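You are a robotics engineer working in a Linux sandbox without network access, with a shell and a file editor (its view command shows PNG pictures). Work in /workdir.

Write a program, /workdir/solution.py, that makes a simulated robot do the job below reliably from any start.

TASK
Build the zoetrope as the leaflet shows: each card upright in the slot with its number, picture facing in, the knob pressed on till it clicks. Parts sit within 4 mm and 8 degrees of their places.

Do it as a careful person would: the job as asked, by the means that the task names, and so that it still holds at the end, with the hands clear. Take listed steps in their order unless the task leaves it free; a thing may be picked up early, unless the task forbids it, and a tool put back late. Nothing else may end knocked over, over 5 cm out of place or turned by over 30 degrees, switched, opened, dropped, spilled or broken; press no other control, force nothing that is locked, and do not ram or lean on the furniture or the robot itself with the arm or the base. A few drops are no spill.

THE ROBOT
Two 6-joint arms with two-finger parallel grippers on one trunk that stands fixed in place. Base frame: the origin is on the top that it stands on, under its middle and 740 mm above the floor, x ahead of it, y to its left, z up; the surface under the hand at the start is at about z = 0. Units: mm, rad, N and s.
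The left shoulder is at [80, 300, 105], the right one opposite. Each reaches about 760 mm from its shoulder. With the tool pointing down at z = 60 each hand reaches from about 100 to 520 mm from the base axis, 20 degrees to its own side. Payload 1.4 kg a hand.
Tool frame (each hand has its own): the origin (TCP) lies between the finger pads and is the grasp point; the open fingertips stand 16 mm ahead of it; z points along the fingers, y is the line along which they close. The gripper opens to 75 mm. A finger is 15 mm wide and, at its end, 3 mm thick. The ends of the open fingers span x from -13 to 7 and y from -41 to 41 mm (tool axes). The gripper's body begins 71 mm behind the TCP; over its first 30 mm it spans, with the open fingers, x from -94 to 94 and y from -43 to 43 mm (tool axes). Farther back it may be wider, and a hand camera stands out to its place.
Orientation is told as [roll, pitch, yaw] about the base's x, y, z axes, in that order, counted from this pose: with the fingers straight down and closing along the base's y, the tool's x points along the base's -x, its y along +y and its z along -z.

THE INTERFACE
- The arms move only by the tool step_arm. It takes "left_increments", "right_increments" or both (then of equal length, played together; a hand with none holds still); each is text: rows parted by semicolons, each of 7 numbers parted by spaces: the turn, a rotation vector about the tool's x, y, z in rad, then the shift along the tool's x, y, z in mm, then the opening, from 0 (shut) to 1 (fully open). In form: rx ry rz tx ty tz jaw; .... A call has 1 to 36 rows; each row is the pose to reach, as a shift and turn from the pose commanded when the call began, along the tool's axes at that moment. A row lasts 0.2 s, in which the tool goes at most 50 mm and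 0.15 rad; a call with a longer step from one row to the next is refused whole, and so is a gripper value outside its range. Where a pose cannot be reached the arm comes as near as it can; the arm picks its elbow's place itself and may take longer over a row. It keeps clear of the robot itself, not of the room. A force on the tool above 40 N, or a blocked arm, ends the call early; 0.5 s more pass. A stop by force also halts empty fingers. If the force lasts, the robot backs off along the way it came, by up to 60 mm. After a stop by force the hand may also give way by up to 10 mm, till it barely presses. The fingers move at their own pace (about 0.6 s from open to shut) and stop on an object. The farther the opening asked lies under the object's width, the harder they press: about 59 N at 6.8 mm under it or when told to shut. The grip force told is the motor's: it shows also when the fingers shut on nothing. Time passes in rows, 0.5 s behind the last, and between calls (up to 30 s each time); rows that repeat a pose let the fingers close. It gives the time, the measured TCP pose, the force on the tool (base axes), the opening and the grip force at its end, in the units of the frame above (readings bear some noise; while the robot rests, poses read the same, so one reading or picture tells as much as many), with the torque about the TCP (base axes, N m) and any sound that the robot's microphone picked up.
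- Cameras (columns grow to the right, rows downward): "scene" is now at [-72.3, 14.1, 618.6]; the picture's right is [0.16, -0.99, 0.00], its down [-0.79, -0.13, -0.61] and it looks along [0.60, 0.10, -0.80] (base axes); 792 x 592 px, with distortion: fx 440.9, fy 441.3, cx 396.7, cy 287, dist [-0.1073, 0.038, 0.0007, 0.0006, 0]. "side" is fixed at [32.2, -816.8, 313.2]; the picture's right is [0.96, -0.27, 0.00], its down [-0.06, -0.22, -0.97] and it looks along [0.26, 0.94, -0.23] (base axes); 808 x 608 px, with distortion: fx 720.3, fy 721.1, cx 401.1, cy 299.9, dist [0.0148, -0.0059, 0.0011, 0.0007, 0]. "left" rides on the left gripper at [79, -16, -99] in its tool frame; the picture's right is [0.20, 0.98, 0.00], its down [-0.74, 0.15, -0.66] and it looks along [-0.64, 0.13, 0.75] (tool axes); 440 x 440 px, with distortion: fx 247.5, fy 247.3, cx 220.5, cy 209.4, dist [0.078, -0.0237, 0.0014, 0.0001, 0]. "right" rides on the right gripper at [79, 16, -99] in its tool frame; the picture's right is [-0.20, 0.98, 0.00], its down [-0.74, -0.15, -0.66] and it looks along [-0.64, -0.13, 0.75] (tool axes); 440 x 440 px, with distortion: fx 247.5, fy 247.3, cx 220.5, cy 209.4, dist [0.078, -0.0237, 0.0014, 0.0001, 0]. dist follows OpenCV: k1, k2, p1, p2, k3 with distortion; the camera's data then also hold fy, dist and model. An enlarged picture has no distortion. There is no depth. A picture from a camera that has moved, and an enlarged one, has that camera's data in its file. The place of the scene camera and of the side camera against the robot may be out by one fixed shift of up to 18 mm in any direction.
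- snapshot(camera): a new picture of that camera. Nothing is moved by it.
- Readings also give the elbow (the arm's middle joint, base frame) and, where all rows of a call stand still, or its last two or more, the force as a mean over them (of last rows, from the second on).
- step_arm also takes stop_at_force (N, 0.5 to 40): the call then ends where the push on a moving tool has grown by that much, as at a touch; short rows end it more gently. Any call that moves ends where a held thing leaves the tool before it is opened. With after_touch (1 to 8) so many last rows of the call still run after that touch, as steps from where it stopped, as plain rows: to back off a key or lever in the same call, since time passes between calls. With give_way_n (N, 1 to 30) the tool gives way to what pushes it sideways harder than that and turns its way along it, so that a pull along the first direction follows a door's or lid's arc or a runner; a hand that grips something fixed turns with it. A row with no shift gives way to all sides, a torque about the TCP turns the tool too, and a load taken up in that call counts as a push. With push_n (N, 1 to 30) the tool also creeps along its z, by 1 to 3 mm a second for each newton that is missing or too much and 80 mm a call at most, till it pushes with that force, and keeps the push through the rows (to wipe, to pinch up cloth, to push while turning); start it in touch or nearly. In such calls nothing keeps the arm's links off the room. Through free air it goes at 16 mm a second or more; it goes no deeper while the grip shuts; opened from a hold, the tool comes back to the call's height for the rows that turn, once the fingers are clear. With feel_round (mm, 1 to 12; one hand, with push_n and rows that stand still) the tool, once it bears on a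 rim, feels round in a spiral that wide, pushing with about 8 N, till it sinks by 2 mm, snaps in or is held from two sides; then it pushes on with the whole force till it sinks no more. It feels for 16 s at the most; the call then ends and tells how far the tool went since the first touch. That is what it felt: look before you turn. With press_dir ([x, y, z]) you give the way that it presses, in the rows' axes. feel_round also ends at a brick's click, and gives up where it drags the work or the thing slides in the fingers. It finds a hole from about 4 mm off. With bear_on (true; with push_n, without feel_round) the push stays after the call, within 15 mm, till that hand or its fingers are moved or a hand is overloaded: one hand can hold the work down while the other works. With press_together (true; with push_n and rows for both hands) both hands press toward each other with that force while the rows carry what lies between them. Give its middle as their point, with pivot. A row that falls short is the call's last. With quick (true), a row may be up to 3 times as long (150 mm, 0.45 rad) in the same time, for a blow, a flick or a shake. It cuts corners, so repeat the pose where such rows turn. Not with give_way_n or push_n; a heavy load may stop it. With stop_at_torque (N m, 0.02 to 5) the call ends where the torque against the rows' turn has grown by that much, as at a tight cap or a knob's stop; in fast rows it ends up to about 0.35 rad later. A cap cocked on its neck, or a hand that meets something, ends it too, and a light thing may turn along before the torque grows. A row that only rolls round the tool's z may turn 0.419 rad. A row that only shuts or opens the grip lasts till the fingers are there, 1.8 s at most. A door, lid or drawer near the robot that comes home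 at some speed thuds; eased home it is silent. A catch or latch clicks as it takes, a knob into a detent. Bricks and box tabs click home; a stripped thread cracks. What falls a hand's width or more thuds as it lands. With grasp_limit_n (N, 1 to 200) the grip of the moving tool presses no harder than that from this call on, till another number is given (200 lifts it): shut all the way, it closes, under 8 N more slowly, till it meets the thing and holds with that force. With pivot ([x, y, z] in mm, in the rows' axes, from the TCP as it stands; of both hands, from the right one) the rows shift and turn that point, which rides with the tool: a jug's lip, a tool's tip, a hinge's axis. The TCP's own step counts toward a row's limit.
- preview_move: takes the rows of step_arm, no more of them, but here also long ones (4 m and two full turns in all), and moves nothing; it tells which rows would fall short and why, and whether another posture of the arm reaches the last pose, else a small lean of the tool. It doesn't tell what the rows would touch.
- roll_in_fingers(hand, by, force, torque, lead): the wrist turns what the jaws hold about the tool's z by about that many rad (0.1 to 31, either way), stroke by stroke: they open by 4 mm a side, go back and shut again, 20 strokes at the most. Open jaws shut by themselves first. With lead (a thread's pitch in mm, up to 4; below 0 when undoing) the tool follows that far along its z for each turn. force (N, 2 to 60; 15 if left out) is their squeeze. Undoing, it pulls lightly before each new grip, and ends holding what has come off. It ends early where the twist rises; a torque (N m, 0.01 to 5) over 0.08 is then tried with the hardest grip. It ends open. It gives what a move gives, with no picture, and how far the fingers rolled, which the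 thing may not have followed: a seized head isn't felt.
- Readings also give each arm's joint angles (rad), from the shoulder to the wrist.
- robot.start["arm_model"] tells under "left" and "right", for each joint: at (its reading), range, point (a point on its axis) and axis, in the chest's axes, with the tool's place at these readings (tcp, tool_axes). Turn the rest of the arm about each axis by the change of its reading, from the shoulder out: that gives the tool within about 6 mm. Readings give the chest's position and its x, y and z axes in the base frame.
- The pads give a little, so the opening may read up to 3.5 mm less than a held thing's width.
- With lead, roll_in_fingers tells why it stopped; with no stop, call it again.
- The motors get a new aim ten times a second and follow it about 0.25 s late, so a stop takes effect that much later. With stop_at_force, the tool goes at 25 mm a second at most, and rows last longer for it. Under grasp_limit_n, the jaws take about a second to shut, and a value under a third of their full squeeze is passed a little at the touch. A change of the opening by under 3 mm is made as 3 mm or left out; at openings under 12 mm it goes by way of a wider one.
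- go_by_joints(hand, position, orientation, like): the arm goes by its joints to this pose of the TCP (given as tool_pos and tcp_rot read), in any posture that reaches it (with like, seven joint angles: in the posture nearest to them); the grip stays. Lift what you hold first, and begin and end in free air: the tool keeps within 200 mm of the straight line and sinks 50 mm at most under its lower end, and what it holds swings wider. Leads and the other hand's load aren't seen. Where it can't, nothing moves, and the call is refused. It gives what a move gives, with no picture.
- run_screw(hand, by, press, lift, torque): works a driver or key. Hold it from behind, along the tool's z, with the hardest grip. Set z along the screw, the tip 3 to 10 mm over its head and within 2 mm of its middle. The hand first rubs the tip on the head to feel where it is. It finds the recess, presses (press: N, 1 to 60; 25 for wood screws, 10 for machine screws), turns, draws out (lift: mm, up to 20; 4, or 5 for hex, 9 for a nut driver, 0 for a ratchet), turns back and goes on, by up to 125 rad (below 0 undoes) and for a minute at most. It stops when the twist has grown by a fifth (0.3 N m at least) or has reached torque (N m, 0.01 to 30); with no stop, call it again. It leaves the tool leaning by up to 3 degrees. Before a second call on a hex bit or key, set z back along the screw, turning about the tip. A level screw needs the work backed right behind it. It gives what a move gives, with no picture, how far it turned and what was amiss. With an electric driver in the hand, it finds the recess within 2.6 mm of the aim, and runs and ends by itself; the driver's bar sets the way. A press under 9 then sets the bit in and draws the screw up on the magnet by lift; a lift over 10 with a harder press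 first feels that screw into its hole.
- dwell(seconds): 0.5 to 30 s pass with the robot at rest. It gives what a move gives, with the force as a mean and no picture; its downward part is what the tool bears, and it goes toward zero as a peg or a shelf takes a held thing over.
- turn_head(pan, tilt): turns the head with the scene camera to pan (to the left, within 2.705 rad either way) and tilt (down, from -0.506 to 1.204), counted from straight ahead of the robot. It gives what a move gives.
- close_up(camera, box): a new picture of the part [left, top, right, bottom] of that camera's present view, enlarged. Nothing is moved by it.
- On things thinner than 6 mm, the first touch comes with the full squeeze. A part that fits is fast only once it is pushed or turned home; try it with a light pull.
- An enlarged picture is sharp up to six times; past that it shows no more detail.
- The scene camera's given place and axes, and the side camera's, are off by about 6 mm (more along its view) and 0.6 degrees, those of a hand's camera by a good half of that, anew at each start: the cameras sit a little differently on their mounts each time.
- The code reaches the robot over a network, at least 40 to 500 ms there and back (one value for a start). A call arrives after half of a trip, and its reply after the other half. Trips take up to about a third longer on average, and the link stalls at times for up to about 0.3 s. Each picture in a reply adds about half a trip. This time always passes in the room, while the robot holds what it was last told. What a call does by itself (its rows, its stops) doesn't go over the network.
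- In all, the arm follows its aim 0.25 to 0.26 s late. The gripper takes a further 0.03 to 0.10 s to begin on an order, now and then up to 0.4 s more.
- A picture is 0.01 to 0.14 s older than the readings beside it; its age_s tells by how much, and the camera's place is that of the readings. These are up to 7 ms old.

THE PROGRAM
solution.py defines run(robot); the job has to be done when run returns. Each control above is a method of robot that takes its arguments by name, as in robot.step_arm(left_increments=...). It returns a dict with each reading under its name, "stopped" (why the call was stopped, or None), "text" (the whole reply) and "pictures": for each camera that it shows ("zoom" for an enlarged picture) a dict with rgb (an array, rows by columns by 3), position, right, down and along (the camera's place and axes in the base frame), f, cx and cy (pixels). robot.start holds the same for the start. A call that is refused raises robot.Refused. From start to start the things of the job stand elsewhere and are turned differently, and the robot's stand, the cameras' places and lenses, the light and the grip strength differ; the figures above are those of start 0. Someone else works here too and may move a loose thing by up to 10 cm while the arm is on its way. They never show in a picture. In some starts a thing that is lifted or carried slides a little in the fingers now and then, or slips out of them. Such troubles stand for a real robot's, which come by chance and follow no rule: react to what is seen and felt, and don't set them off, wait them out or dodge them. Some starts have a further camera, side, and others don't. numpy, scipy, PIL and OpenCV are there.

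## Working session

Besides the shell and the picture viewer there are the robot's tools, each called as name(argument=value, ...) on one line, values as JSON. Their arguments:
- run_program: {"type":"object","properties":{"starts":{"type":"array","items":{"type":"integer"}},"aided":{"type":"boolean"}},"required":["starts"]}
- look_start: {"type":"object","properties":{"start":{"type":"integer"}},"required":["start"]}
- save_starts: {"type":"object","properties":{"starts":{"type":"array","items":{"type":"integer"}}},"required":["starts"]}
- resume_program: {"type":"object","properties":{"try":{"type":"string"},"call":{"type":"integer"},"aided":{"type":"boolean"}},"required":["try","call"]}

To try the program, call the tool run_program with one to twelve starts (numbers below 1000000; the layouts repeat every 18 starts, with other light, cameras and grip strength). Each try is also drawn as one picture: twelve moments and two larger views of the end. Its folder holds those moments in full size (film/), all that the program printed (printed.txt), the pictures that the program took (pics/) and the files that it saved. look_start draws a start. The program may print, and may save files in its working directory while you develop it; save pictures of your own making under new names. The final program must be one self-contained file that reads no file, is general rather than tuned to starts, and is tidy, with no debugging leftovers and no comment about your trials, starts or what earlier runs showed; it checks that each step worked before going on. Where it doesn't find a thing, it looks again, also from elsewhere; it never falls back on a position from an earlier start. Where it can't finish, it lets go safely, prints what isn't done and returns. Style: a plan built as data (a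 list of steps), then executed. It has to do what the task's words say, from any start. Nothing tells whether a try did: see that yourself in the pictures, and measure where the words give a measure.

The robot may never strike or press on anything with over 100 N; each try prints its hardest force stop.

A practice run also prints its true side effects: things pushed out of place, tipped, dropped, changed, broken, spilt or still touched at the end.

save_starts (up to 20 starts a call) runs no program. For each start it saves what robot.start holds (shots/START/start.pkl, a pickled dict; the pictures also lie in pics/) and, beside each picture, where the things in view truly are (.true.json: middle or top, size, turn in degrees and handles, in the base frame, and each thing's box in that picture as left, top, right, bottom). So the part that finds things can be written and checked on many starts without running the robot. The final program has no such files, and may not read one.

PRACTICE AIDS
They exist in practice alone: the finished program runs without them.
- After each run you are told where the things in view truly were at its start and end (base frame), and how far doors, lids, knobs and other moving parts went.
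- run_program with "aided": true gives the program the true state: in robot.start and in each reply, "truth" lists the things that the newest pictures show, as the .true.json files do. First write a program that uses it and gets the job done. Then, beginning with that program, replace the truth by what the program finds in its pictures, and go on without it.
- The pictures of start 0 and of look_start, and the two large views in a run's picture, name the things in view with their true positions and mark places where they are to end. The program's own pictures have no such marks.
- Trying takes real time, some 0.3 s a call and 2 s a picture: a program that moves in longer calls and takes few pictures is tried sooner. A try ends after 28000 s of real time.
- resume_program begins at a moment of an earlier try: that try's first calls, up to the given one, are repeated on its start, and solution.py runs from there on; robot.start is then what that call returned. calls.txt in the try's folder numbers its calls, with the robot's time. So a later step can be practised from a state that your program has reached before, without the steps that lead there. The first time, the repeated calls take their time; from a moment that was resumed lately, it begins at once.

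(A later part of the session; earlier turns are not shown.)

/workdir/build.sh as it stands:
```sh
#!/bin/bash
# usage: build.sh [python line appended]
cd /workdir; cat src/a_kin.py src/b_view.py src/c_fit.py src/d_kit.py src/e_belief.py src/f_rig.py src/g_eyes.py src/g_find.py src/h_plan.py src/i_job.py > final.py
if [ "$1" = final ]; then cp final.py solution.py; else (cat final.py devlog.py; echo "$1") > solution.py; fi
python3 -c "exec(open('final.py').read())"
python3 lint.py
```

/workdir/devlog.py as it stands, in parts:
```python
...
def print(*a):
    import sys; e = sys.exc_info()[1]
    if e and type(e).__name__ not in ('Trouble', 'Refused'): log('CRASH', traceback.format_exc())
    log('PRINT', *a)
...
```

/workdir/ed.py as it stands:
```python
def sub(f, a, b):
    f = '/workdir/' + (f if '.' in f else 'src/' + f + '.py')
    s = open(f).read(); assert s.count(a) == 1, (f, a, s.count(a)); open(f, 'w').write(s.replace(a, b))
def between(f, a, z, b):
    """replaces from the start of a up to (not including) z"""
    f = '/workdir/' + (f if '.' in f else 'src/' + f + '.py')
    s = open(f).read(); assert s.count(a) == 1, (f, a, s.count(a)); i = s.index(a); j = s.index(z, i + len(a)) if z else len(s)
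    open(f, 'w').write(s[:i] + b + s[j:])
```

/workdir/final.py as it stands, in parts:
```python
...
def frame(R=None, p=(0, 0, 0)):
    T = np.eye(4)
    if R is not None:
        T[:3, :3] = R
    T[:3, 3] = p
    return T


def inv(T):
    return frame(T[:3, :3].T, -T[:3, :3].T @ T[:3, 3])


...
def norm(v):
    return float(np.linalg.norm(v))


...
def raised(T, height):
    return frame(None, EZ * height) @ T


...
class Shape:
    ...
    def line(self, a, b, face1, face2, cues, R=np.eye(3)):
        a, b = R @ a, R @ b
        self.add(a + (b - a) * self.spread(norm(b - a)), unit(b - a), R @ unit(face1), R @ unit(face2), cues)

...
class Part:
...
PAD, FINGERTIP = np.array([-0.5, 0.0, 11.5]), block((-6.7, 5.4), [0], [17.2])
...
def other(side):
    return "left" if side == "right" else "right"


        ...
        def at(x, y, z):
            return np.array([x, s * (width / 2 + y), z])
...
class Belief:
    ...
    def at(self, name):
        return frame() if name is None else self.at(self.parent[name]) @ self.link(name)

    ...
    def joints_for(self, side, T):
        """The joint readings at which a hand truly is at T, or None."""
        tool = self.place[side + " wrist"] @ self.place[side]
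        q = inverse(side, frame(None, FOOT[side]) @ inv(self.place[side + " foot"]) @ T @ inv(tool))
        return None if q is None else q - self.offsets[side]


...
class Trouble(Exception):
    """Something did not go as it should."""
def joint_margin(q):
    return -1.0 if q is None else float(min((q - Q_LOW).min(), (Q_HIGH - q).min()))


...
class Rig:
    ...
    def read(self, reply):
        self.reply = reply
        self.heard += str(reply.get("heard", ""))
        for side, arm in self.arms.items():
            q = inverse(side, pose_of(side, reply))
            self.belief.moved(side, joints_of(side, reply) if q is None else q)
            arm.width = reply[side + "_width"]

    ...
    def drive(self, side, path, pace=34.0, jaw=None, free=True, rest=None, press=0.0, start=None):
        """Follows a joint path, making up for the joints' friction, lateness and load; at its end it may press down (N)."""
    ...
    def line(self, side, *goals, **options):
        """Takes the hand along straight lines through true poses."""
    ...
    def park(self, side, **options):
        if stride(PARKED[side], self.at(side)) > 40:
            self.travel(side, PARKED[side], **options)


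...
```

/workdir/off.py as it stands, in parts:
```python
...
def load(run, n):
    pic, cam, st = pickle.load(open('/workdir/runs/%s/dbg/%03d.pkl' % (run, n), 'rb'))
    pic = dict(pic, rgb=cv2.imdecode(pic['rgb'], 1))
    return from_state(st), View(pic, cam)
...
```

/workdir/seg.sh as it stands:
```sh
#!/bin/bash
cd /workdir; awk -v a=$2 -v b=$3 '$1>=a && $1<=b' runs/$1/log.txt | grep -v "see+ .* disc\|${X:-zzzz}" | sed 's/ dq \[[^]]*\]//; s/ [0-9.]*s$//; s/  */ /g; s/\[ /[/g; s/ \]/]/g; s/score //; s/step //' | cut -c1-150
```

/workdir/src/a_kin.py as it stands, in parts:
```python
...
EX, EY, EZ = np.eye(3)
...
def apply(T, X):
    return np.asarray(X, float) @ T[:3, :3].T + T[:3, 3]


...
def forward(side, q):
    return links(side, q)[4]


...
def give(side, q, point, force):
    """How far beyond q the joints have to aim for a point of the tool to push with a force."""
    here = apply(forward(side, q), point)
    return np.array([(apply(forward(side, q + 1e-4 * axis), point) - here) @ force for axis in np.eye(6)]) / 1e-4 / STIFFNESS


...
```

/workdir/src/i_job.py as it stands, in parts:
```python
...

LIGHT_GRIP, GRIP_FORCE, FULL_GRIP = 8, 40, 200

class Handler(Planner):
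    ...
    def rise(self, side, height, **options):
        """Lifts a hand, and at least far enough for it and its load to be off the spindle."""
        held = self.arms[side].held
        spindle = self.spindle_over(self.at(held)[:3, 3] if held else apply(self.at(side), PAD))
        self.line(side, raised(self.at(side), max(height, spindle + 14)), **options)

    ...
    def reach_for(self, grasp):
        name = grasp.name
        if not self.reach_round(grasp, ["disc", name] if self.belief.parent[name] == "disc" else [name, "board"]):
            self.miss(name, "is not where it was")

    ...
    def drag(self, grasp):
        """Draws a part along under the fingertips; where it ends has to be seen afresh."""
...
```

```bash
cd /workdir && grep "FOUND\|PICK\|DRAG\|PRINT\|PUTDOWN\|CRASH" runs/063_*/log.txt | cut -c1-150 | head -50
```

```text
172 PICK card 2 right  cost 5.4 lean 25 at [ 258.2 -177.2    9.9] q [ 0.4 -0.2  2.2  1.   0.4  1.1] to [406.1 -16.8  51.1] [0.7 0.4 1.3 0.9 0.1 0.1]
179 PRINT stand card 2 in its slot: dropped on purpose
185 REFOUND right 0.85 card 2 [ 213.  -181.    10.9] tilt 91 yaw 119
189 DRAG card 2 right cost 4.0 at [ 1.5 -0.  31. ] by [-21.7  12.5   0. ] tool z [ 0.  0. -1.]
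200 REFOUND right 0.97 card 2 [ 212.6 -180.4   11.4] tilt 90 yaw 55
205 PICK card 2 right edges cost 7.9 lean 78 at [ 243.7 -180.9   11.2] q [ 0.6 -0.2  2.4  0.8 -0.1 -0.6] to [ 243.7 -180.9   71.2] [ 0.6 -0.3  2.2  1.
283 PICK card 3 right  cost 7.2 lean 30 at [ 450.2 -175.3   10.6] q [0.2 0.5 1.4 1.1 0.5 1.3] to [424.2  14.3  52.5] [0.6 0.6 1.2 1.  0.3 0.6]
291 PRINT stand card 3 in its slot: dropped on purpose
304 REFOUND scene 0.94 card 3 [ 496.1 -172.6   12.5] tilt 90 yaw 70
307 DRAG card 3 right cost 5.4 at [-3.3 -0.1 36.8] by [ 16.8 -62.8   0. ] tool z [ 0.3  0.  -1. ]
319 REFOUND right 0.93 card 3 [ 512.9 -219.5   12.3] tilt 90 yaw 10
322 PICK card 3 right edges cost 6.1 lean 102 at [ 481.4 -220.9   12.3] q [ 0.2  0.7  1.3  1.  -0.  -0.2] to [ 481.4 -220.9   72.3] [ 0.2  0.7  1.1  1
372 PICK card 4 right  cost 7.7 lean 20 at [ 260.  -320.8   11.1] q [-0.2 -0.2  2.2  1.2  0.3  1.8] to [406.6 -16.4  52.5] [0.7 0.5 1.2 1.1 0.  0.1]
380 PRINT stand card 4 in its slot: dropped on purpose
393 REFOUND scene 0.88 card 4 [ 253.8 -364.2   12.6] tilt 105 yaw -89
396 DRAG card 4 right cost 4.1 at [ 1.5 -0.  31. ] by [-39.  -22.5   0. ] tool z [ 0.  0. -1.]
406 REFOUND right 0.86 card 4 [ 252.8 -363.    13.4] tilt 105 yaw -88
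409 PICK card 4 right edges cost 8.3 lean 90 at [ 266.7 -337.4   22.3] q [-0.3 -0.2  2.3  0.9  0.3  1.3] to [ 266.7 -337.4   82.3] [-0.3 -0.2  2.1  1.
```

```bash
cd /workdir && for a in "189 197" "307 316" "396 404"; do ./seg.sh 063_start1818 $a | grep "drive\|DRAG\|see right card"; echo; done; ls runs/063_start1818/dbg | grep jpg | awk -F. '($1>188&&$1<201)||($1>306&&$1<320)||($1>395&&$1<407)' | tr '\n' ' '
```

```text
189 DRAG card 2 right cost 4.0 at [1.5 -0. 31.] by [-21.7 12.5 0.] tool z [0. 0. -1.]
191 drive left by [-28.8 728.2 166.3] short [1.2 -0.5 0.5] F [0.7, 3.8, 3.6] w 74.9
192 drive right by [83.3 448.9 -177.2] short [-0. -2.3 -1.6] F [1.7, 0.8, 1.8] w 0.0
193 see right card 2 0.96/0.95 n 147 sur 1.1 [0.5 2.9 -0.4] [-0.2 0.8 0.3]
194 drive right by [0.8 0.8 -30.5] short [-0.1 0.2 0.7] F [0.4, -1.2, 1.4] w 0.0
195 see right card 2 0.95/0.93 n 134 sur 0.2 [-0.4 -0.1 -0.1] [0.1 0.1 0.1]
196 drive right by [-0.5 0. -6.4] short [1. 0.5 -4.2] F [4.5, 0.2, 22.6] w 0.0
197 drive right by [-20.5 13. -4.3] short [-15.5 11.9 -2.6] F [8.8, -6.5, 24.7] w 0.0

307 see right card 3 0.72/0.70 n 171 sur 4.3 [1.4 0.7 -0.8] [-0.4 -0.3 -0.3]
307 DRAG card 3 right cost 5.4 at [-3.3 -0.1 36.8] by [16.8 -62.8 0.] tool z [0.3 0. -1.]
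308 drive left by [-48.9 484. 60.5] short [0.1 0.7 0.6] F [-0.2, -1.6, -0.6] w 74.9
309 drive right by [108. 19.1 -19.3] short [1.5 0.9 2.4] F [4.6, 0.1, 1.1] w 13.3
310 see right card 3 0.81/0.77 n 183 sur 0.8 [0.6 -0.4 1.5] [0.2 0.1 0.1]
311 drive right by [2. 0.7 -25.2] short [-0.4 -0.5 -1.] F [-6.7, -2.1, -0.1] w 0.0
312 see right card 3 0.91/0.91 n 136 sur 1.8 [-0.5 0.1 -0.9] [0.2 0.2 0.1]
313 drive right by [-1. -0.4 -2.] short [0.1 0.5 -0.4] F [1.7, 0.9, 1.9] w 0.0
314 see right card 3 0.90/0.90 n 153 sur 2.3 [0. -0.4 0.2] [-0. 0.1 -0.1]
315 drive right by [0.1 0.2 -7.2] short [0.4 -1.2 -4.5] F [-0.8, 0.6, 6.4] w 0.0
316 drive right by [16.8 -64. -5.2] short [-0.9 -9. -4.8] F [-1.6, 2.6, 4.6] w 0.0

396 see right card 4 0.92/0.89 n 157 sur 2.3 [-1.3 0.6 2.4] [-0.1 -0.1 -0.]
396 DRAG card 4 right cost 4.1 at [1.5 -0. 31.] by [-39. -22.5 0.] tool z [0. 0. -1.]
397 drive left by [-93.2 438.7 60.5] short [0.9 0.6 1.7] F [-1.7, -0.2, 0.8] w 74.9
398 drive right by [-6.7 -81.3 -47.5] short [0.6 -0.4 0.6] F [0.5, -0.2, 0.0] w 0.0
399 see right card 4 0.94/0.93 n 139 sur 0.4 [0.3 0.6 0.] [-0.2 0. 0.2]
400 drive right by [0.8 0.2 -28.2] short [-0.7 -0.3 -0.7] F [0.4, -0.7, 1.6] w 0.0
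401 see right card 4 0.94/0.94 n 123 sur 0.3 [0.1 0.5 -0.1] [-0. 0. 0.1]
402 drive right by [-0.6 0.2 -7.8] short [0.2 -0.3 -5.4] F [-0.9, -4.7, 23.4] w 0.0
403 drive right by [-39. -22.5 -12.1] short [-28.5 -15.4 -9.5] F [7.8, 3.7, 20.3] w 0.0
404 drive right by [0.3 -0.1 45.] short [0.5 0.6 -1.] F [0.9, -1.1, 0.0] w 0.0

189.jpg 193.jpg 195.jpg 199.jpg 200.jpg 307.jpg 310.jpg 312.jpg 314.jpg 318.jpg 319.jpg 396.jpg 399.jpg 401.jpg 405.jpg 406.jpg 
```

```bash
cd /workdir && grep -n "def give" -A8 src/a_kin.py; cat > t_g.py <<'E'
exec(open('/workdir/off.py').read())
for n in (195, 314, 401):
    s, v = load('063_start1818', n); q = s.belief.joints['right']
    print(n, (apply(forward('right', q + give('right', q, PAD, -5 * EZ)), PAD) - apply(forward('right', q), PAD)))
E
python3 t_g.py; grep -n "def drag" -A17 src/i_job.py
```

```text
146:def give(side, q, point, force):
147-    """How far beyond q the joints have to aim for a point of the tool to push with a force."""
148-    here = apply(forward(side, q), point)
149-    return np.array([(apply(forward(side, q + 1e-4 * axis), point) - here) @ force for axis in np.eye(6)]) / 1e-4 / STIFFNESS
150-
151-
152-def pose_of(side, reading):
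153-    R = Rotation.from_euler("xyz", reading[side + "_tcp_rot"]).as_matrix() @ DOWN
154-    return frame(R, reading[side + "_tool_pos"])
195 [ 1.  -1.8 -5.3]
314 [-11.2  -3.  -17. ]
401 [-1.5 -1.6 -5.4]
110:    def drag(self, grasp):
111-        """Draws a part along under the fingertips; where it ends has to be seen afresh."""
112-        name, side = grasp.name, grasp.side
113-        shift = (grasp.goal - self.at(name))[:3, 3]
114-        self.failed_grasps.append((side, self.at(name) @ grasp.tool))
115-        self.park(other(side))
116-        self.reach_for(replace(grasp, tool=inv(self.at(name)) @ raised(self.at(name) @ grasp.tool, 3)))
117-        start = raised(self.at(name) @ grasp.tool, -4)
118-        self.last_seen[name] = self.at(name)[:3, 3] + shift
119-        if name in CARDS:
120-            tip, foot = (apply(self.at(name), X)[:, 2].min() for X in (apply(grasp.tool, FINGERTIP), ANY_CARD.cloud))
121-            shift[2] -= min(tip - foot - CARD_THICK, 7)
122-        self.line(side, start, pace=3, free=False, rest=2)
123-        self.line(side, start, frame(None, shift) @ start, pace=4, free=False, start=self.belief.joints_for(side, start))
124-        self.rise(side, 45, pace=14, free=False)
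125-
126-    def pick_or_drag(self, name, grasp):
127-        """Picks a part up, unless there is no grasp or only an awkward one and it can be drawn into the open."""
```

```bash
cd /workdir && python3 - <<'E'
from ed import sub
sub('src/i_job.py', '''        start = raised(self.at(name) @ grasp.tool, -4)
''', '''        start = raised(self.at(name) @ grasp.tool, -0.6)
''')
sub('src/i_job.py', '''        self.line(side, start, pace=3, free=False, rest=2)
        self.line(side, start, frame(None, shift) @ start, pace=4, free=False, start=self.belief.joints_for(side, start))
''', '''        path = [self.belief.joints_for(side, frame(None, share * shift) @ start) for share in np.linspace(0, 1, 10)]
        if min(map(joint_margin, path)) < -0.05:
            raise Trouble(f"the {side} arm can't reach")
        path = [q + give(side, q, PAD, -DRAG_FORCE * EZ) for q in path]
        self.drive(side, path[:1], pace=3, free=False, rest=2)
        self.drive(side, path[1:], pace=4, free=False, start=path[0])
''')
sub('src/i_job.py', 'LIGHT_GRIP, GRIP_FORCE, FULL_GRIP = 8, 40, 200', 'LIGHT_GRIP, GRIP_FORCE, FULL_GRIP, DRAG_FORCE = 8, 40, 200, 1.1')
E
./build.sh "RESUME='/workdir/runs/062_start1818/state_8.pkl'; FIRST=9; LAST=11; DROPS.update({'card 2':0.1,'card 3':0.2,'card 4':0.12}); force_drag(['card 2','card 2','card 3','card 4'])"
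```

```text
unused: [] lines 2774 longest 152
```

resume_program(try="062_start1818", call=172)

```text
start 1818: the program ran to its end; ended at 869 s after 331 calls; force stops 0; side effects: none; picture: runs/064_start1818/film.png
truly, at the start (base frame, mm): bearing collar middle [144.0, 96.0, 6.0], turned -127.0 degrees; slotted disc middle [237.0, 359.0, 27.0], turned 148.0 degrees; spacer sleeve middle [509.0, 364.0, 26.0], turned 141.0 degrees; picture card middle [260.0, -105.0, 41.0], turned -90.0 degrees; picture card middle [260.0, -177.0, 41.0], turned -90.0 degrees; picture card middle [260.0, -249.0, 41.0], turned -90.0 degrees; picture card middle [260.0, -321.0, 41.0], turned -90.0 degrees; picture card middle [355.0, -105.0, 41.0], turned -90.0 degrees; picture card middle [355.0, -177.0, 41.0], turned -90.0 degrees; picture card middle [355.0, -249.0, 41.0], turned -90.0 degrees; picture card middle [355.0, -321.0, 41.0], turned -90.0 degrees; picture card middle [450.0, -105.0, 41.0], turned -90.0 degrees; picture card middle [450.0, -177.0, 41.0], turned -90.0 degrees; picture card middle [450.0, -249.0, 41.0], turned -90.0 degrees; picture card middle [450.0, -321.0, 41.0], turned -90.0 degrees; top ring middle [435.0, 220.0, 22.0], turned -90.0 degrees
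truly, at the end (base frame, mm): slotted disc middle [360.0, 30.0, 65.0], turned 122.0 degrees; spacer sleeve middle [360.0, 30.0, 98.0], turned 157.0 degrees; picture card middle [260.0, -105.0, 41.0], turned -90.0 degrees; picture card middle [292.0, 28.0, 83.0], turned 92.0 degrees; picture card middle [260.0, -249.0, 41.0], turned -90.0 degrees; picture card middle [324.0, 87.0, 83.0], turned 32.0 degrees; picture card middle [355.0, -105.0, 41.0], turned -90.0 degrees; picture card middle [355.0, -177.0, 41.0], turned -90.0 degrees; picture card middle [355.0, -249.0, 41.0], turned -90.0 degrees; picture card middle [302.0, -6.0, 83.0], turned 122.0 degrees; picture card middle [450.0, -105.0, 41.0], turned -90.0 degrees; picture card middle [301.0, 62.0, 83.0], turned 62.0 degrees; picture card middle [450.0, -249.0, 41.0], turned -90.0 degrees; picture card middle [450.0, -321.0, 41.0], turned -90.0 degrees; top ring middle [435.0, 220.0, 22.0], turned -90.0 degrees; thrust washer middle [250.0, 140.0, 21.0], turned -90.0 degrees
```

```bash
cd /workdir && grep "FOUND\|PICK\|DRAG\|PRINT\|PUTDOWN\|CRASH" runs/064_*/log.txt | cut -c1-120 | head -50; for n in $(grep DRAG runs/064_*/log.txt | awk '{print $1}'); do ./seg.sh 064_start1818 $n $((n+10)) | grep "drive right\|DRAG" | tail -5; echo; done
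```

```text
172 PICK card 2 right  cost 5.4 lean 25 at [ 258.2 -177.2    9.9] q [ 0.4 -0.2  2.2  1.   0.4  1.1] to [406.1 -16.8  51.
179 PRINT stand card 2 in its slot: dropped on purpose
192 REFOUND scene 0.93 card 2 [ 226.3 -176.1   15.7] tilt 102 yaw -177
196 DRAG card 2 right cost 4.1 at [ 1.5  0.  31. ] by [-43.5  11.6   0. ] tool z [ 0.  0. -1.]
207 REFOUND right 0.90 card 2 [ 226.4 -174.6   16.4] tilt 102 yaw -180
212 DRAG card 2 left cost 6.2 at [ 4.4 -4.3 27.9] by [-43.5  11.6   0. ] tool z [ 0.3 -0.5 -0.8]
225 REFOUND left 0.91 card 2 [ 210.3 -173.5   11. ] tilt 90 yaw -75
228 PICK card 2 right edges cost 7.9 lean 78 at [ 241.1 -173.9   11.2] q [ 0.6 -0.2  2.4  0.8 -0.1 -0.6] to [ 241.1 -173
312 PICK card 3 right  cost 7.2 lean 30 at [ 449.8 -175.    10.5] q [0.2 0.5 1.4 1.1 0.5 1.3] to [423.9  14.6  52.3] [0.
320 PRINT stand card 3 in its slot: dropped on purpose
333 REFOUND scene 0.95 card 3 [ 494.6 -174.    12.3] tilt 90 yaw 75
336 DRAG card 3 right cost 5.2 at [-3.3  0.  36.8] by [ 16.8 -62.8   0. ] tool z [ 0.3  0.  -1. ]
346 REFOUND right 0.93 card 3 [ 509.5 -218.3   12. ] tilt 90 yaw 7
349 PICK card 3 right edges cost 6.1 lean 102 at [ 477.9 -218.9   12. ] q [ 0.2  0.7  1.3  1.  -0.  -0.2] to [ 477.9 -21
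395 PICK card 4 right  cost 7.6 lean 20 at [ 260.3 -320.3   10.9] q [-0.2 -0.2  2.2  1.2  0.3  1.8] to [406.4 -16.   52.
403 PRINT stand card 4 in its slot: dropped on purpose
416 REFOUND scene 0.86 card 4 [ 258.2 -367.6   12.5] tilt 105 yaw -89
419 DRAG card 4 right cost 4.0 at [ 1.5 -0.  31. ] by [-39.  -22.5   0. ] tool z [ 0.  0. -1.]
429 REFOUND right 0.89 card 4 [ 254.9 -371.1   11.4] tilt 104 yaw -89
432 PICK card 4 right edges cost 8.0 lean 90 at [ 266.7 -344.5   20.3] q [-0.7 -0.1  2.4  0.9  0.2 -1.3] to [ 266.7 -344
199 drive right by [96.5 454.5 -172.6] short [0.1 -2.1 -0.4] F [3.6, 1.7, 0.5] w 0.0
201 drive right by [-0.2 1.5 -26.9] short [-0.7 0.1 0.6] F [1.7, -0.6, 1.1] w 0.0
203 drive right by [-0.3 0.6 -4.8] short [-0.2 0.2 -3.6] F [0.1, -2.0, 14.6] w 0.0
204 drive right by [-43.4 11.9 -9.7] short [-33.8 11.7 -4.1] F [12.2, -5.9, 33.1] w 0.0
205 drive right by [0.4 -0.2 45.] short [0.1 0.3 0.4] F [-0.7, -0.1, -2.2] w 0.0

212 DRAG card 2 left cost 6.2 at [4.4 -4.3 27.9] by [-43.5 11.6 0.] tool z [0.3 -0.5 -0.8]

338 drive right by [98.7 -41.8 -19.9] short [0.2 0.4 -0.7] F [0.2, 1.3, 2.0] w 0.0
340 drive right by [0.9 -0.3 -28.9] short [-0.4 -0.5 -0.1] F [1.1, 0.4, 2.0] w 0.0
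342 drive right by [-2.6 -1.7 -8.] short [-1.9 -1.1 -4.7] F [-2.8, 0.6, 8.3] w 0.0
343 drive right by [14.3 -63.6 -5.3] short [-0.7 -11.5 -5.1] F [-6.5, 4.2, 5.2] w 0.0
344 drive right by [0.3 -0.2 45.] short [1.7 0.1 0.9] F [8.4, 1.5, 1.6] w 0.0

421 drive right by [-6.9 -82.6 -48.4] short [0.2 0.5 -0.3] F [1.0, -0.4, 1.2] w 0.0
423 drive right by [-0.1 0.2 -29.] short [-1.1 0.2 -0.3] F [1.8, -2.3, 1.7] w 0.0
425 drive right by [-1.2 0.5 -5.1] short [-0.8 0.1 -3.8] F [1.9, -3.6, 17.8] w 0.0
426 drive right by [-39.9 -21.8 -10.5] short [-27.5 -11.7 -7.1] F [5.4, 0.0, 17.7] w 0.0
427 drive right by [0.4 -0.2 44.9] short [0.3 0.6 -0.7] F [-3.0, 1.9, -1.4] w 0.0
```

```bash
cd /workdir && python3 - <<'E'
import re
s=open('src/i_job.py').read()
a=s.index('    def drag(self, grasp):'); b=s.index('    def pick_or_drag')
s=s[:a]+'''    def drag(self, grasp):
        """Draws a part along under the fingertips, which follow its height with a light press. Where it ends has to be seen afresh."""
        name, side = grasp.name, grasp.side
        shift = (grasp.goal - self.at(name))[:3, 3]
        self.failed_grasps.append((side, self.at(name) @ grasp.tool))
        self.park(other(side))
        self.reach_for(replace(grasp, tool=inv(self.at(name)) @ raised(self.at(name) @ grasp.tool, 3)))
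        start, aim = self.at(name) @ grasp.tool, None
        self.last_seen[name] = self.at(name)[:3, 3] + shift
        self.line(side, raised(start, -1), pace=3, free=False, rest=2)
        for share in np.linspace(0, 1, 7):
            sunk = min(start[2, 3] - self.at(side)[2, 3], 6)
            q = self.belief.joints_for(side, frame(None, share * shift - sunk * EZ) @ start)
            if joint_margin(q) < -0.05:
                break
            before, aim = aim, q + give(side, q, PAD, -DRAG_FORCE * EZ)
            self.drive(side, [aim], pace=4, free=False, start=before)
        self.rise(side, 45, pace=14, free=False)

'''+s[b:]
s=s.replace('8, 40, 200, 1.1','8, 40, 200, 1.3')
open('src/i_job.py','w').write(s)
E
./build.sh "RESUME='/workdir/runs/062_start1818/state_8.pkl'; FIRST=9; LAST=11; DROPS.update({'card 2':0.1,'card 3':0.2,'card 4':0.12}); force_drag(['card 2','card 2','card 3','card 4'])"
```

```text
unused: [] lines 2773 longest 152
```

resume_program(try="062_start1818", call=172)

```text
start 1818: the program ran to its end; ended at 675 s after 253 calls; force stops 0; side effects: none; picture: runs/065_start1818/film.png
truly, at the start (base frame, mm): bearing collar middle [144.0, 96.0, 6.0], turned -127.0 degrees; slotted disc middle [237.0, 359.0, 27.0], turned 148.0 degrees; spacer sleeve middle [509.0, 364.0, 26.0], turned 141.0 degrees; picture card middle [260.0, -105.0, 41.0], turned -90.0 degrees; picture card middle [260.0, -177.0, 41.0], turned -90.0 degrees; picture card middle [260.0, -249.0, 41.0], turned -90.0 degrees; picture card middle [260.0, -321.0, 41.0], turned -90.0 degrees; picture card middle [355.0, -105.0, 41.0], turned -90.0 degrees; picture card middle [355.0, -177.0, 41.0], turned -90.0 degrees; picture card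 middle [355.0, -249.0, 41.0], turned -90.0 degrees; picture card middle [355.0, -321.0, 41.0], turned -90.0 degrees; picture card middle [450.0, -105.0, 41.0], turned -90.0 degrees; picture card middle [450.0, -177.0, 41.0], turned -90.0 degrees; picture card middle [450.0, -249.0, 41.0], turned -90.0 degrees; picture card middle [450.0, -321.0, 41.0], turned -90.0 degrees; top ring middle [435.0, 220.0, 22.0], turned -90.0 degrees
truly, at the end (base frame, mm): slotted disc middle [360.0, 30.0, 65.0], turned -45.0 degrees; spacer sleeve middle [360.0, 30.0, 98.0], turned -7.0 degrees; picture card middle [260.0, -105.0, 41.0], turned -90.0 degrees; picture card middle [425.0, 48.0, 83.0], turned -75.0 degrees; picture card middle [260.0, -249.0, 41.0], turned -90.0 degrees; picture card middle [408.0, -18.0, 83.0], turned -135.0 degrees; picture card middle [355.0, -105.0, 41.0], turned -90.0 degrees; picture card middle [355.0, -177.0, 41.0], turned -90.0 degrees; picture card middle [355.0, -249.0, 41.0], turned -90.0 degrees; picture card middle [408.0, 79.0, 83.0], turned -45.0 degrees; picture card middle [450.0, -105.0, 41.0], turned -90.0 degrees; picture card middle [425.0, 13.0, 83.0], turned -105.0 degrees; picture card middle [450.0, -249.0, 41.0], turned -90.0 degrees; picture card middle [450.0, -321.0, 41.0], turned -90.0 degrees; top ring middle [435.0, 220.0, 22.0], turned -90.0 degrees; thrust washer middle [250.0, 140.0, 21.0], turned -90.0 degrees
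```

```bash
cd /workdir && grep "FOUND\|DRAG\|PRINT\|PUTDOWN\|CRASH" runs/065_*/log.txt | cut -c1-120 | head -50; for n in $(grep DRAG runs/065_*/log.txt | awk '{print $1}'); do ./seg.sh 065_start1818 $n $((n+15)) | grep "drive.*w 0\." | tail -9; echo; done
```

```text
179 PRINT stand card 2 in its slot: dropped on purpose
185 REFOUND right 0.94 card 2 [ 214.2 -181.    10.9] tilt 91 yaw 122
189 DRAG card 2 right cost 4.0 at [ 1.5  0.  31. ] by [-21.7  12.5   0. ] tool z [ 0.  0. -1.]
206 REFOUND right 0.97 card 2 [ 209.2 -177.7   10.9] tilt 90 yaw 65
211 DRAG card 2 left cost 6.6 at [ 4.9 -4.4 28.6] by [-24.1  -6.5   0. ] tool z [ 0.3 -0.5 -0.8]
226 REFOUND left 0.93 card 2 [ 197.3 -182.    10.4] tilt 108 yaw -178
309 PRINT stand card 3 in its slot: dropped on purpose
322 REFOUND scene 0.94 card 3 [ 494.2 -173.6   12.4] tilt 90 yaw 73
325 DRAG card 3 right cost 5.3 at [-3.2  2.9 36. ] by [ 16.8 -62.8   0. ] tool z [ 0.3  0.1 -1. ]
341 REFOUND right 0.73 card 3 [ 508.1 -218.2   12.6] tilt 89 yaw -32
396 PRINT stand card 4 in its slot: dropped on purpose
196 drive right by [-0.8 0.6 -3.] short [-0.3 0.3 -1.9] F [3.6, -0.1, 16.9] w 0.0
197 drive right by [0. -0.2 -1.4] short [-0.2 -0.3 -1.6] F [-0.4, -2.2, 8.8] w 0.0
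198 drive right by [-3.8 1.8 -1.3] short [-2.6 1.5 -1.6] F [5.6, 0.0, 8.7] w 0.0
199 drive right by [-6.1 3.6 -1.3] short [-5.1 3.2 -1.5] F [5.6, -2.5, 10.5] w 0.0
200 drive right by [-8.7 5.2 -1.4] short [-7.2 4.4 -1.2] F [6.7, -1.2, 11.2] w 0.0
201 drive right by [-10.7 6.5 -1.4] short [-10.2 5.7 -1.1] F [6.2, -2.8, 16.8] w 0.0
202 drive right by [-13.8 7.7 -1.4] short [-12.3 6.8 -1.4] F [6.9, -4.1, 17.7] w 0.0
203 drive right by [-15.9 8.9 -1.4] short [-13.4 8.1 -1.3] F [7.5, -3.5, 19.1] w 0.0
204 drive right by [0.4 -0.2 45.] short [1. -0.3 -0.1] F [0.8, 0.8, -0.3] w 0.0

216 drive left by [-1.1 0.3 -4.1] short [-0.8 0.6 -2.1] F [-1.0, 0.0, 6.0] w 0.0
217 drive left by [-2.4 5.9 -7.4] short [-2.4 5.2 -6.5] F [0.5, -1.1, 8.2] w 0.0
218 drive left by [-6.4 4.2 -7.3] short [-5. 5. -6.9] F [-0.2, 6.0, 6.3] w 0.0
219 drive left by [-9. 3.9 -7.2] short [-7.8 4.3 -7.3] F [0.3, 6.8, 5.9] w 0.0
220 drive left by [-11.8 3.3 -7.2] short [-10.5 3.8 -7.3] F [1.3, 4.8, 4.6] w 0.0
221 drive left by [-14.6 2.7 -7.1] short [-10.7 3.9 -7.1] F [1.9, 6.5, 2.9] w 0.0
222 drive left by [-14.7 2.8 -7.1] short [-8.9 4.9 -7.8] F [1.2, 1.7, 4.2] w 0.0
223 drive left by [-12.9 3.9 -7.1] short [-7.2 4.5 -6.8] F [-0.1, 4.8, 3.5] w 0.0
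224 drive left by [0.6 0.7 45.] short [-0.9 0.5 0.8] F [-0.4, 2.4, -1.9] w 0.0

331 drive right by [0.2 0.1 -5.] short [0.6 -0.2 -2.2] F [4.3, 1.3, 7.1] w 0.7
332 drive right by [-2.1 -1. -4.4] short [-1.9 -1.2 -3.9] F [-5.3, -2.4, 4.6] w 0.7
333 drive right by [0.8 -11.6 -4.5] short [0. -7.9 -4.2] F [-7.2, 0.3, 6.2] w 0.4
334 drive right by [2.7 -18.4 -4.5] short [0.9 -12.1 -4.5] F [-2.4, 2.5, 5.7] w 0.4
335 drive right by [3.6 -22.5 -4.6] short [0.2 -11.3 -4.6] F [-0.7, 4.0, 6.7] w 0.4
336 drive right by [2.9 -21.8 -4.6] short [0.3 -12.1 -4.5] F [-4.5, 1.7, 5.1] w 0.4
337 drive right by [3.1 -22.5 -4.6] short [-0.2 -11.9 -4.5] F [-6.6, 2.7, 5.8] w 0.4
338 drive right by [2.5 -22.3 -4.6] short [-0.2 -11.8 -4.5] F [-7.2, 3.3, 6.0] w 0.4
339 drive right by [0.4 -0.2 45.] short [1. -0.8 2.4] F [-1.0, 0.1, -1.5] w 0.7
```

```bash
cd /workdir && python3 - <<'E'
from ed import sub
sub('src/i_job.py', '''        for share in np.linspace(0, 1, 7):
            sunk = min(start[2, 3] - self.at(side)[2, 3], 6)
            q = self.belief.joints_for(side, frame(None, share * shift - sunk * EZ) @ start)
            if joint_margin(q) < -0.05:
                break
''', '''        for share in np.linspace(0, 1 + 14 / norm(shift), 9):
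            gone = (self.at(side) - start)[:3, 3]
            q = self.belief.joints_for(side, frame(None, share * shift + max(gone[2], -6) * EZ) @ start)
            if joint_margin(q) < -0.05 or gone @ shift > 0.9 * shift @ shift:
                break
''')
E
./build.sh "RESUME='/workdir/runs/038_start1818/state_21.pkl'; FIRST=22; DROPS['washer']=0.47; DROPS['knob']=0.3; force_drag(['knob'])"
```

```text
unused: [] lines 2773 longest 152
```

resume_program(try="038_start1818", call=568)

```text
start 1818: the program ran to its end; ended at 935 s after 175 calls; force stops 0; side effects: none; picture: runs/066_start1818/film.png
truly, at the start (base frame, mm): bearing collar middle [144.0, 96.0, 6.0], turned -127.0 degrees; slotted disc middle [237.0, 359.0, 27.0], turned 148.0 degrees; spacer sleeve middle [509.0, 364.0, 26.0], turned 141.0 degrees; picture card middle [260.0, -105.0, 41.0], turned -90.0 degrees; picture card middle [260.0, -177.0, 41.0], turned -90.0 degrees; picture card middle [260.0, -249.0, 41.0], turned -90.0 degrees; picture card middle [260.0, -321.0, 41.0], turned -90.0 degrees; picture card middle [355.0, -105.0, 41.0], turned -90.0 degrees; picture card middle [355.0, -177.0, 41.0], turned -90.0 degrees; picture card middle [355.0, -249.0, 41.0], turned -90.0 degrees; picture card middle [355.0, -321.0, 41.0], turned -90.0 degrees; picture card middle [450.0, -105.0, 41.0], turned -90.0 degrees; picture card middle [450.0, -177.0, 41.0], turned -90.0 degrees; picture card middle [450.0, -249.0, 41.0], turned -90.0 degrees; picture card middle [450.0, -321.0, 41.0], turned -90.0 degrees; top ring middle [435.0, 220.0, 22.0], turned -90.0 degrees
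truly, at the end (base frame, mm): bearing collar middle [360.0, 30.0, 42.0], turned -165.0 degrees; slotted disc middle [361.0, 30.0, 65.0], turned 140.0 degrees; spacer sleeve middle [360.0, 31.0, 98.0], turned 178.0 degrees; picture card middle [404.0, 82.0, 83.0], turned -40.0 degrees; picture card middle [297.0, 7.0, 83.0], turned 110.0 degrees; picture card middle [413.0, -13.0, 83.0], turned -130.0 degrees; picture card middle [308.0, 74.0, 83.0], turned 50.0 degrees; picture card middle [349.0, -37.0, 83.0], turned 170.0 degrees; picture card middle [337.0, 94.0, 83.0], turned 20.0 degrees; picture card middle [428.0, 18.0, 83.0], turned -100.0 degrees; picture card middle [317.0, -22.0, 83.0], turned 140.0 degrees; picture card middle [384.0, -34.0, 83.0], turned -160.0 degrees; picture card middle [294.0, 42.0, 83.0], turned 80.0 degrees; picture card middle [424.0, 53.0, 83.0], turned -70.0 degrees; picture card middle [372.0, 97.0, 83.0], turned -10.0 degrees; top ring middle [360.0, 30.0, 120.0], turned -100.0 degrees
```

```bash
cd /workdir && grep "FOUND\|PICK\|DRAG\|PRINT\|PUTDOWN\|CRASH\|BEAR" runs/066_*/log.txt | cut -c1-130 | head -50
```

```text
568 PICK washer left  cost 5.2 lean 25 at [250.5 142.3  11.9] q [-0.7 -0.3  2.5  0.5  0.1  0.2] to [358.9  32.2 132.7] [-0.7  0.2 
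578 PRINT put the washer on the spindle: dropped on purpose
599 REFOUND scene 0.68 washer [ 433.3 -156.7   21.2] tilt 90 yaw 38
602 PICK washer right  cost 19.7 lean 90 at [ 436.4 -154.2   21.6] q [ 0.5  0.7  1.3  1.1 -0.3  0.2] to [358.8  32.2 132.7] [ 0.9 
647 DRAG knob left cost 6.3 at [ 2.5 -0.3 26.3] by [-46.  46.   0.] tool z [ 0.5 -0.  -0.9]
664 REFOUND left 0.85 knob [254.7 104.3  21.2] tilt 71 yaw 121
668 PICK knob left  cost 10.4 lean 30 at [258.4  92.8  16.8] q [-0.6 -0.3  2.6  0.3 -0.5 -0.5] to [358.5  32.  141. ] [-1.   0.2  
677 PRINT press the knob on till it clicks: dropped on purpose
687 REFOUND scene 0.88 knob [168.6 253.5  13.2] tilt 180 yaw 0
691 PICK knob left  cost 2.6 lean 170 at [168.7 253.6  25.6] q [-0.2 -0.2  2.4  1.1 -0.1  0.5] to [168.7 253.6  85.6] [-0.2 -0.3  
726 BEAR right knob tilt 55
```

```bash
cd /workdir && ./build.sh final && cmp final.py solution.py && cp -r src bak/src_067 && cp solution.py bak/solution_067.py && python3 -c "import ast;ast.parse(open('solution.py').read())" && grep -n "^import\|^from\|open(\|print(\|truth\|pickle\|imwrite\|TODO\|debug\|trial\|sleep" solution.py; sed -n 1,22p solution.py; ls runs | grep -c "start1080"
```

```text
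unused: [] lines 2773 longest 152
7:import math
8:from contextlib import suppress
9:from copy import deepcopy
10:from dataclasses import dataclass, replace
11:from functools import cached_property, lru_cache
12:from itertools import chain, cycle, product
14:import numpy as np
15:import cv2
16:from scipy.spatial import ConvexHull, cKDTree
17:from scipy.spatial.transform import Rotation
2760:            print(f"{step.aim}: {trouble}")
2771:                print("Not done: " + "; ".join(step.aim for step in PLAN[k:]))
"""Builds the zoetrope as its leaflet shows: collar, disc, sleeve, the twelve cards, ring, washer and knob.

Parts are found by their colour and placed by matching their outlines. Every match feeds one estimate of where the parts,
the hands and the cameras are, and the hands are guided by that. The job is the list PLAN at the end of this file; each
step checks its result and is tried again after trouble.
"""
import math
from contextlib import suppress
from copy import deepcopy
from dataclasses import dataclass, replace
from functools import cached_property, lru_cache
from itertools import chain, cycle, product

import numpy as np
import cv2
from scipy.spatial import ConvexHull, cKDTree
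from scipy.spatial.transform import Rotation

EX, EY, EZ = np.eye(3)
DOWN = np.diag([-1.0, 1.0, -1.0])


0
```

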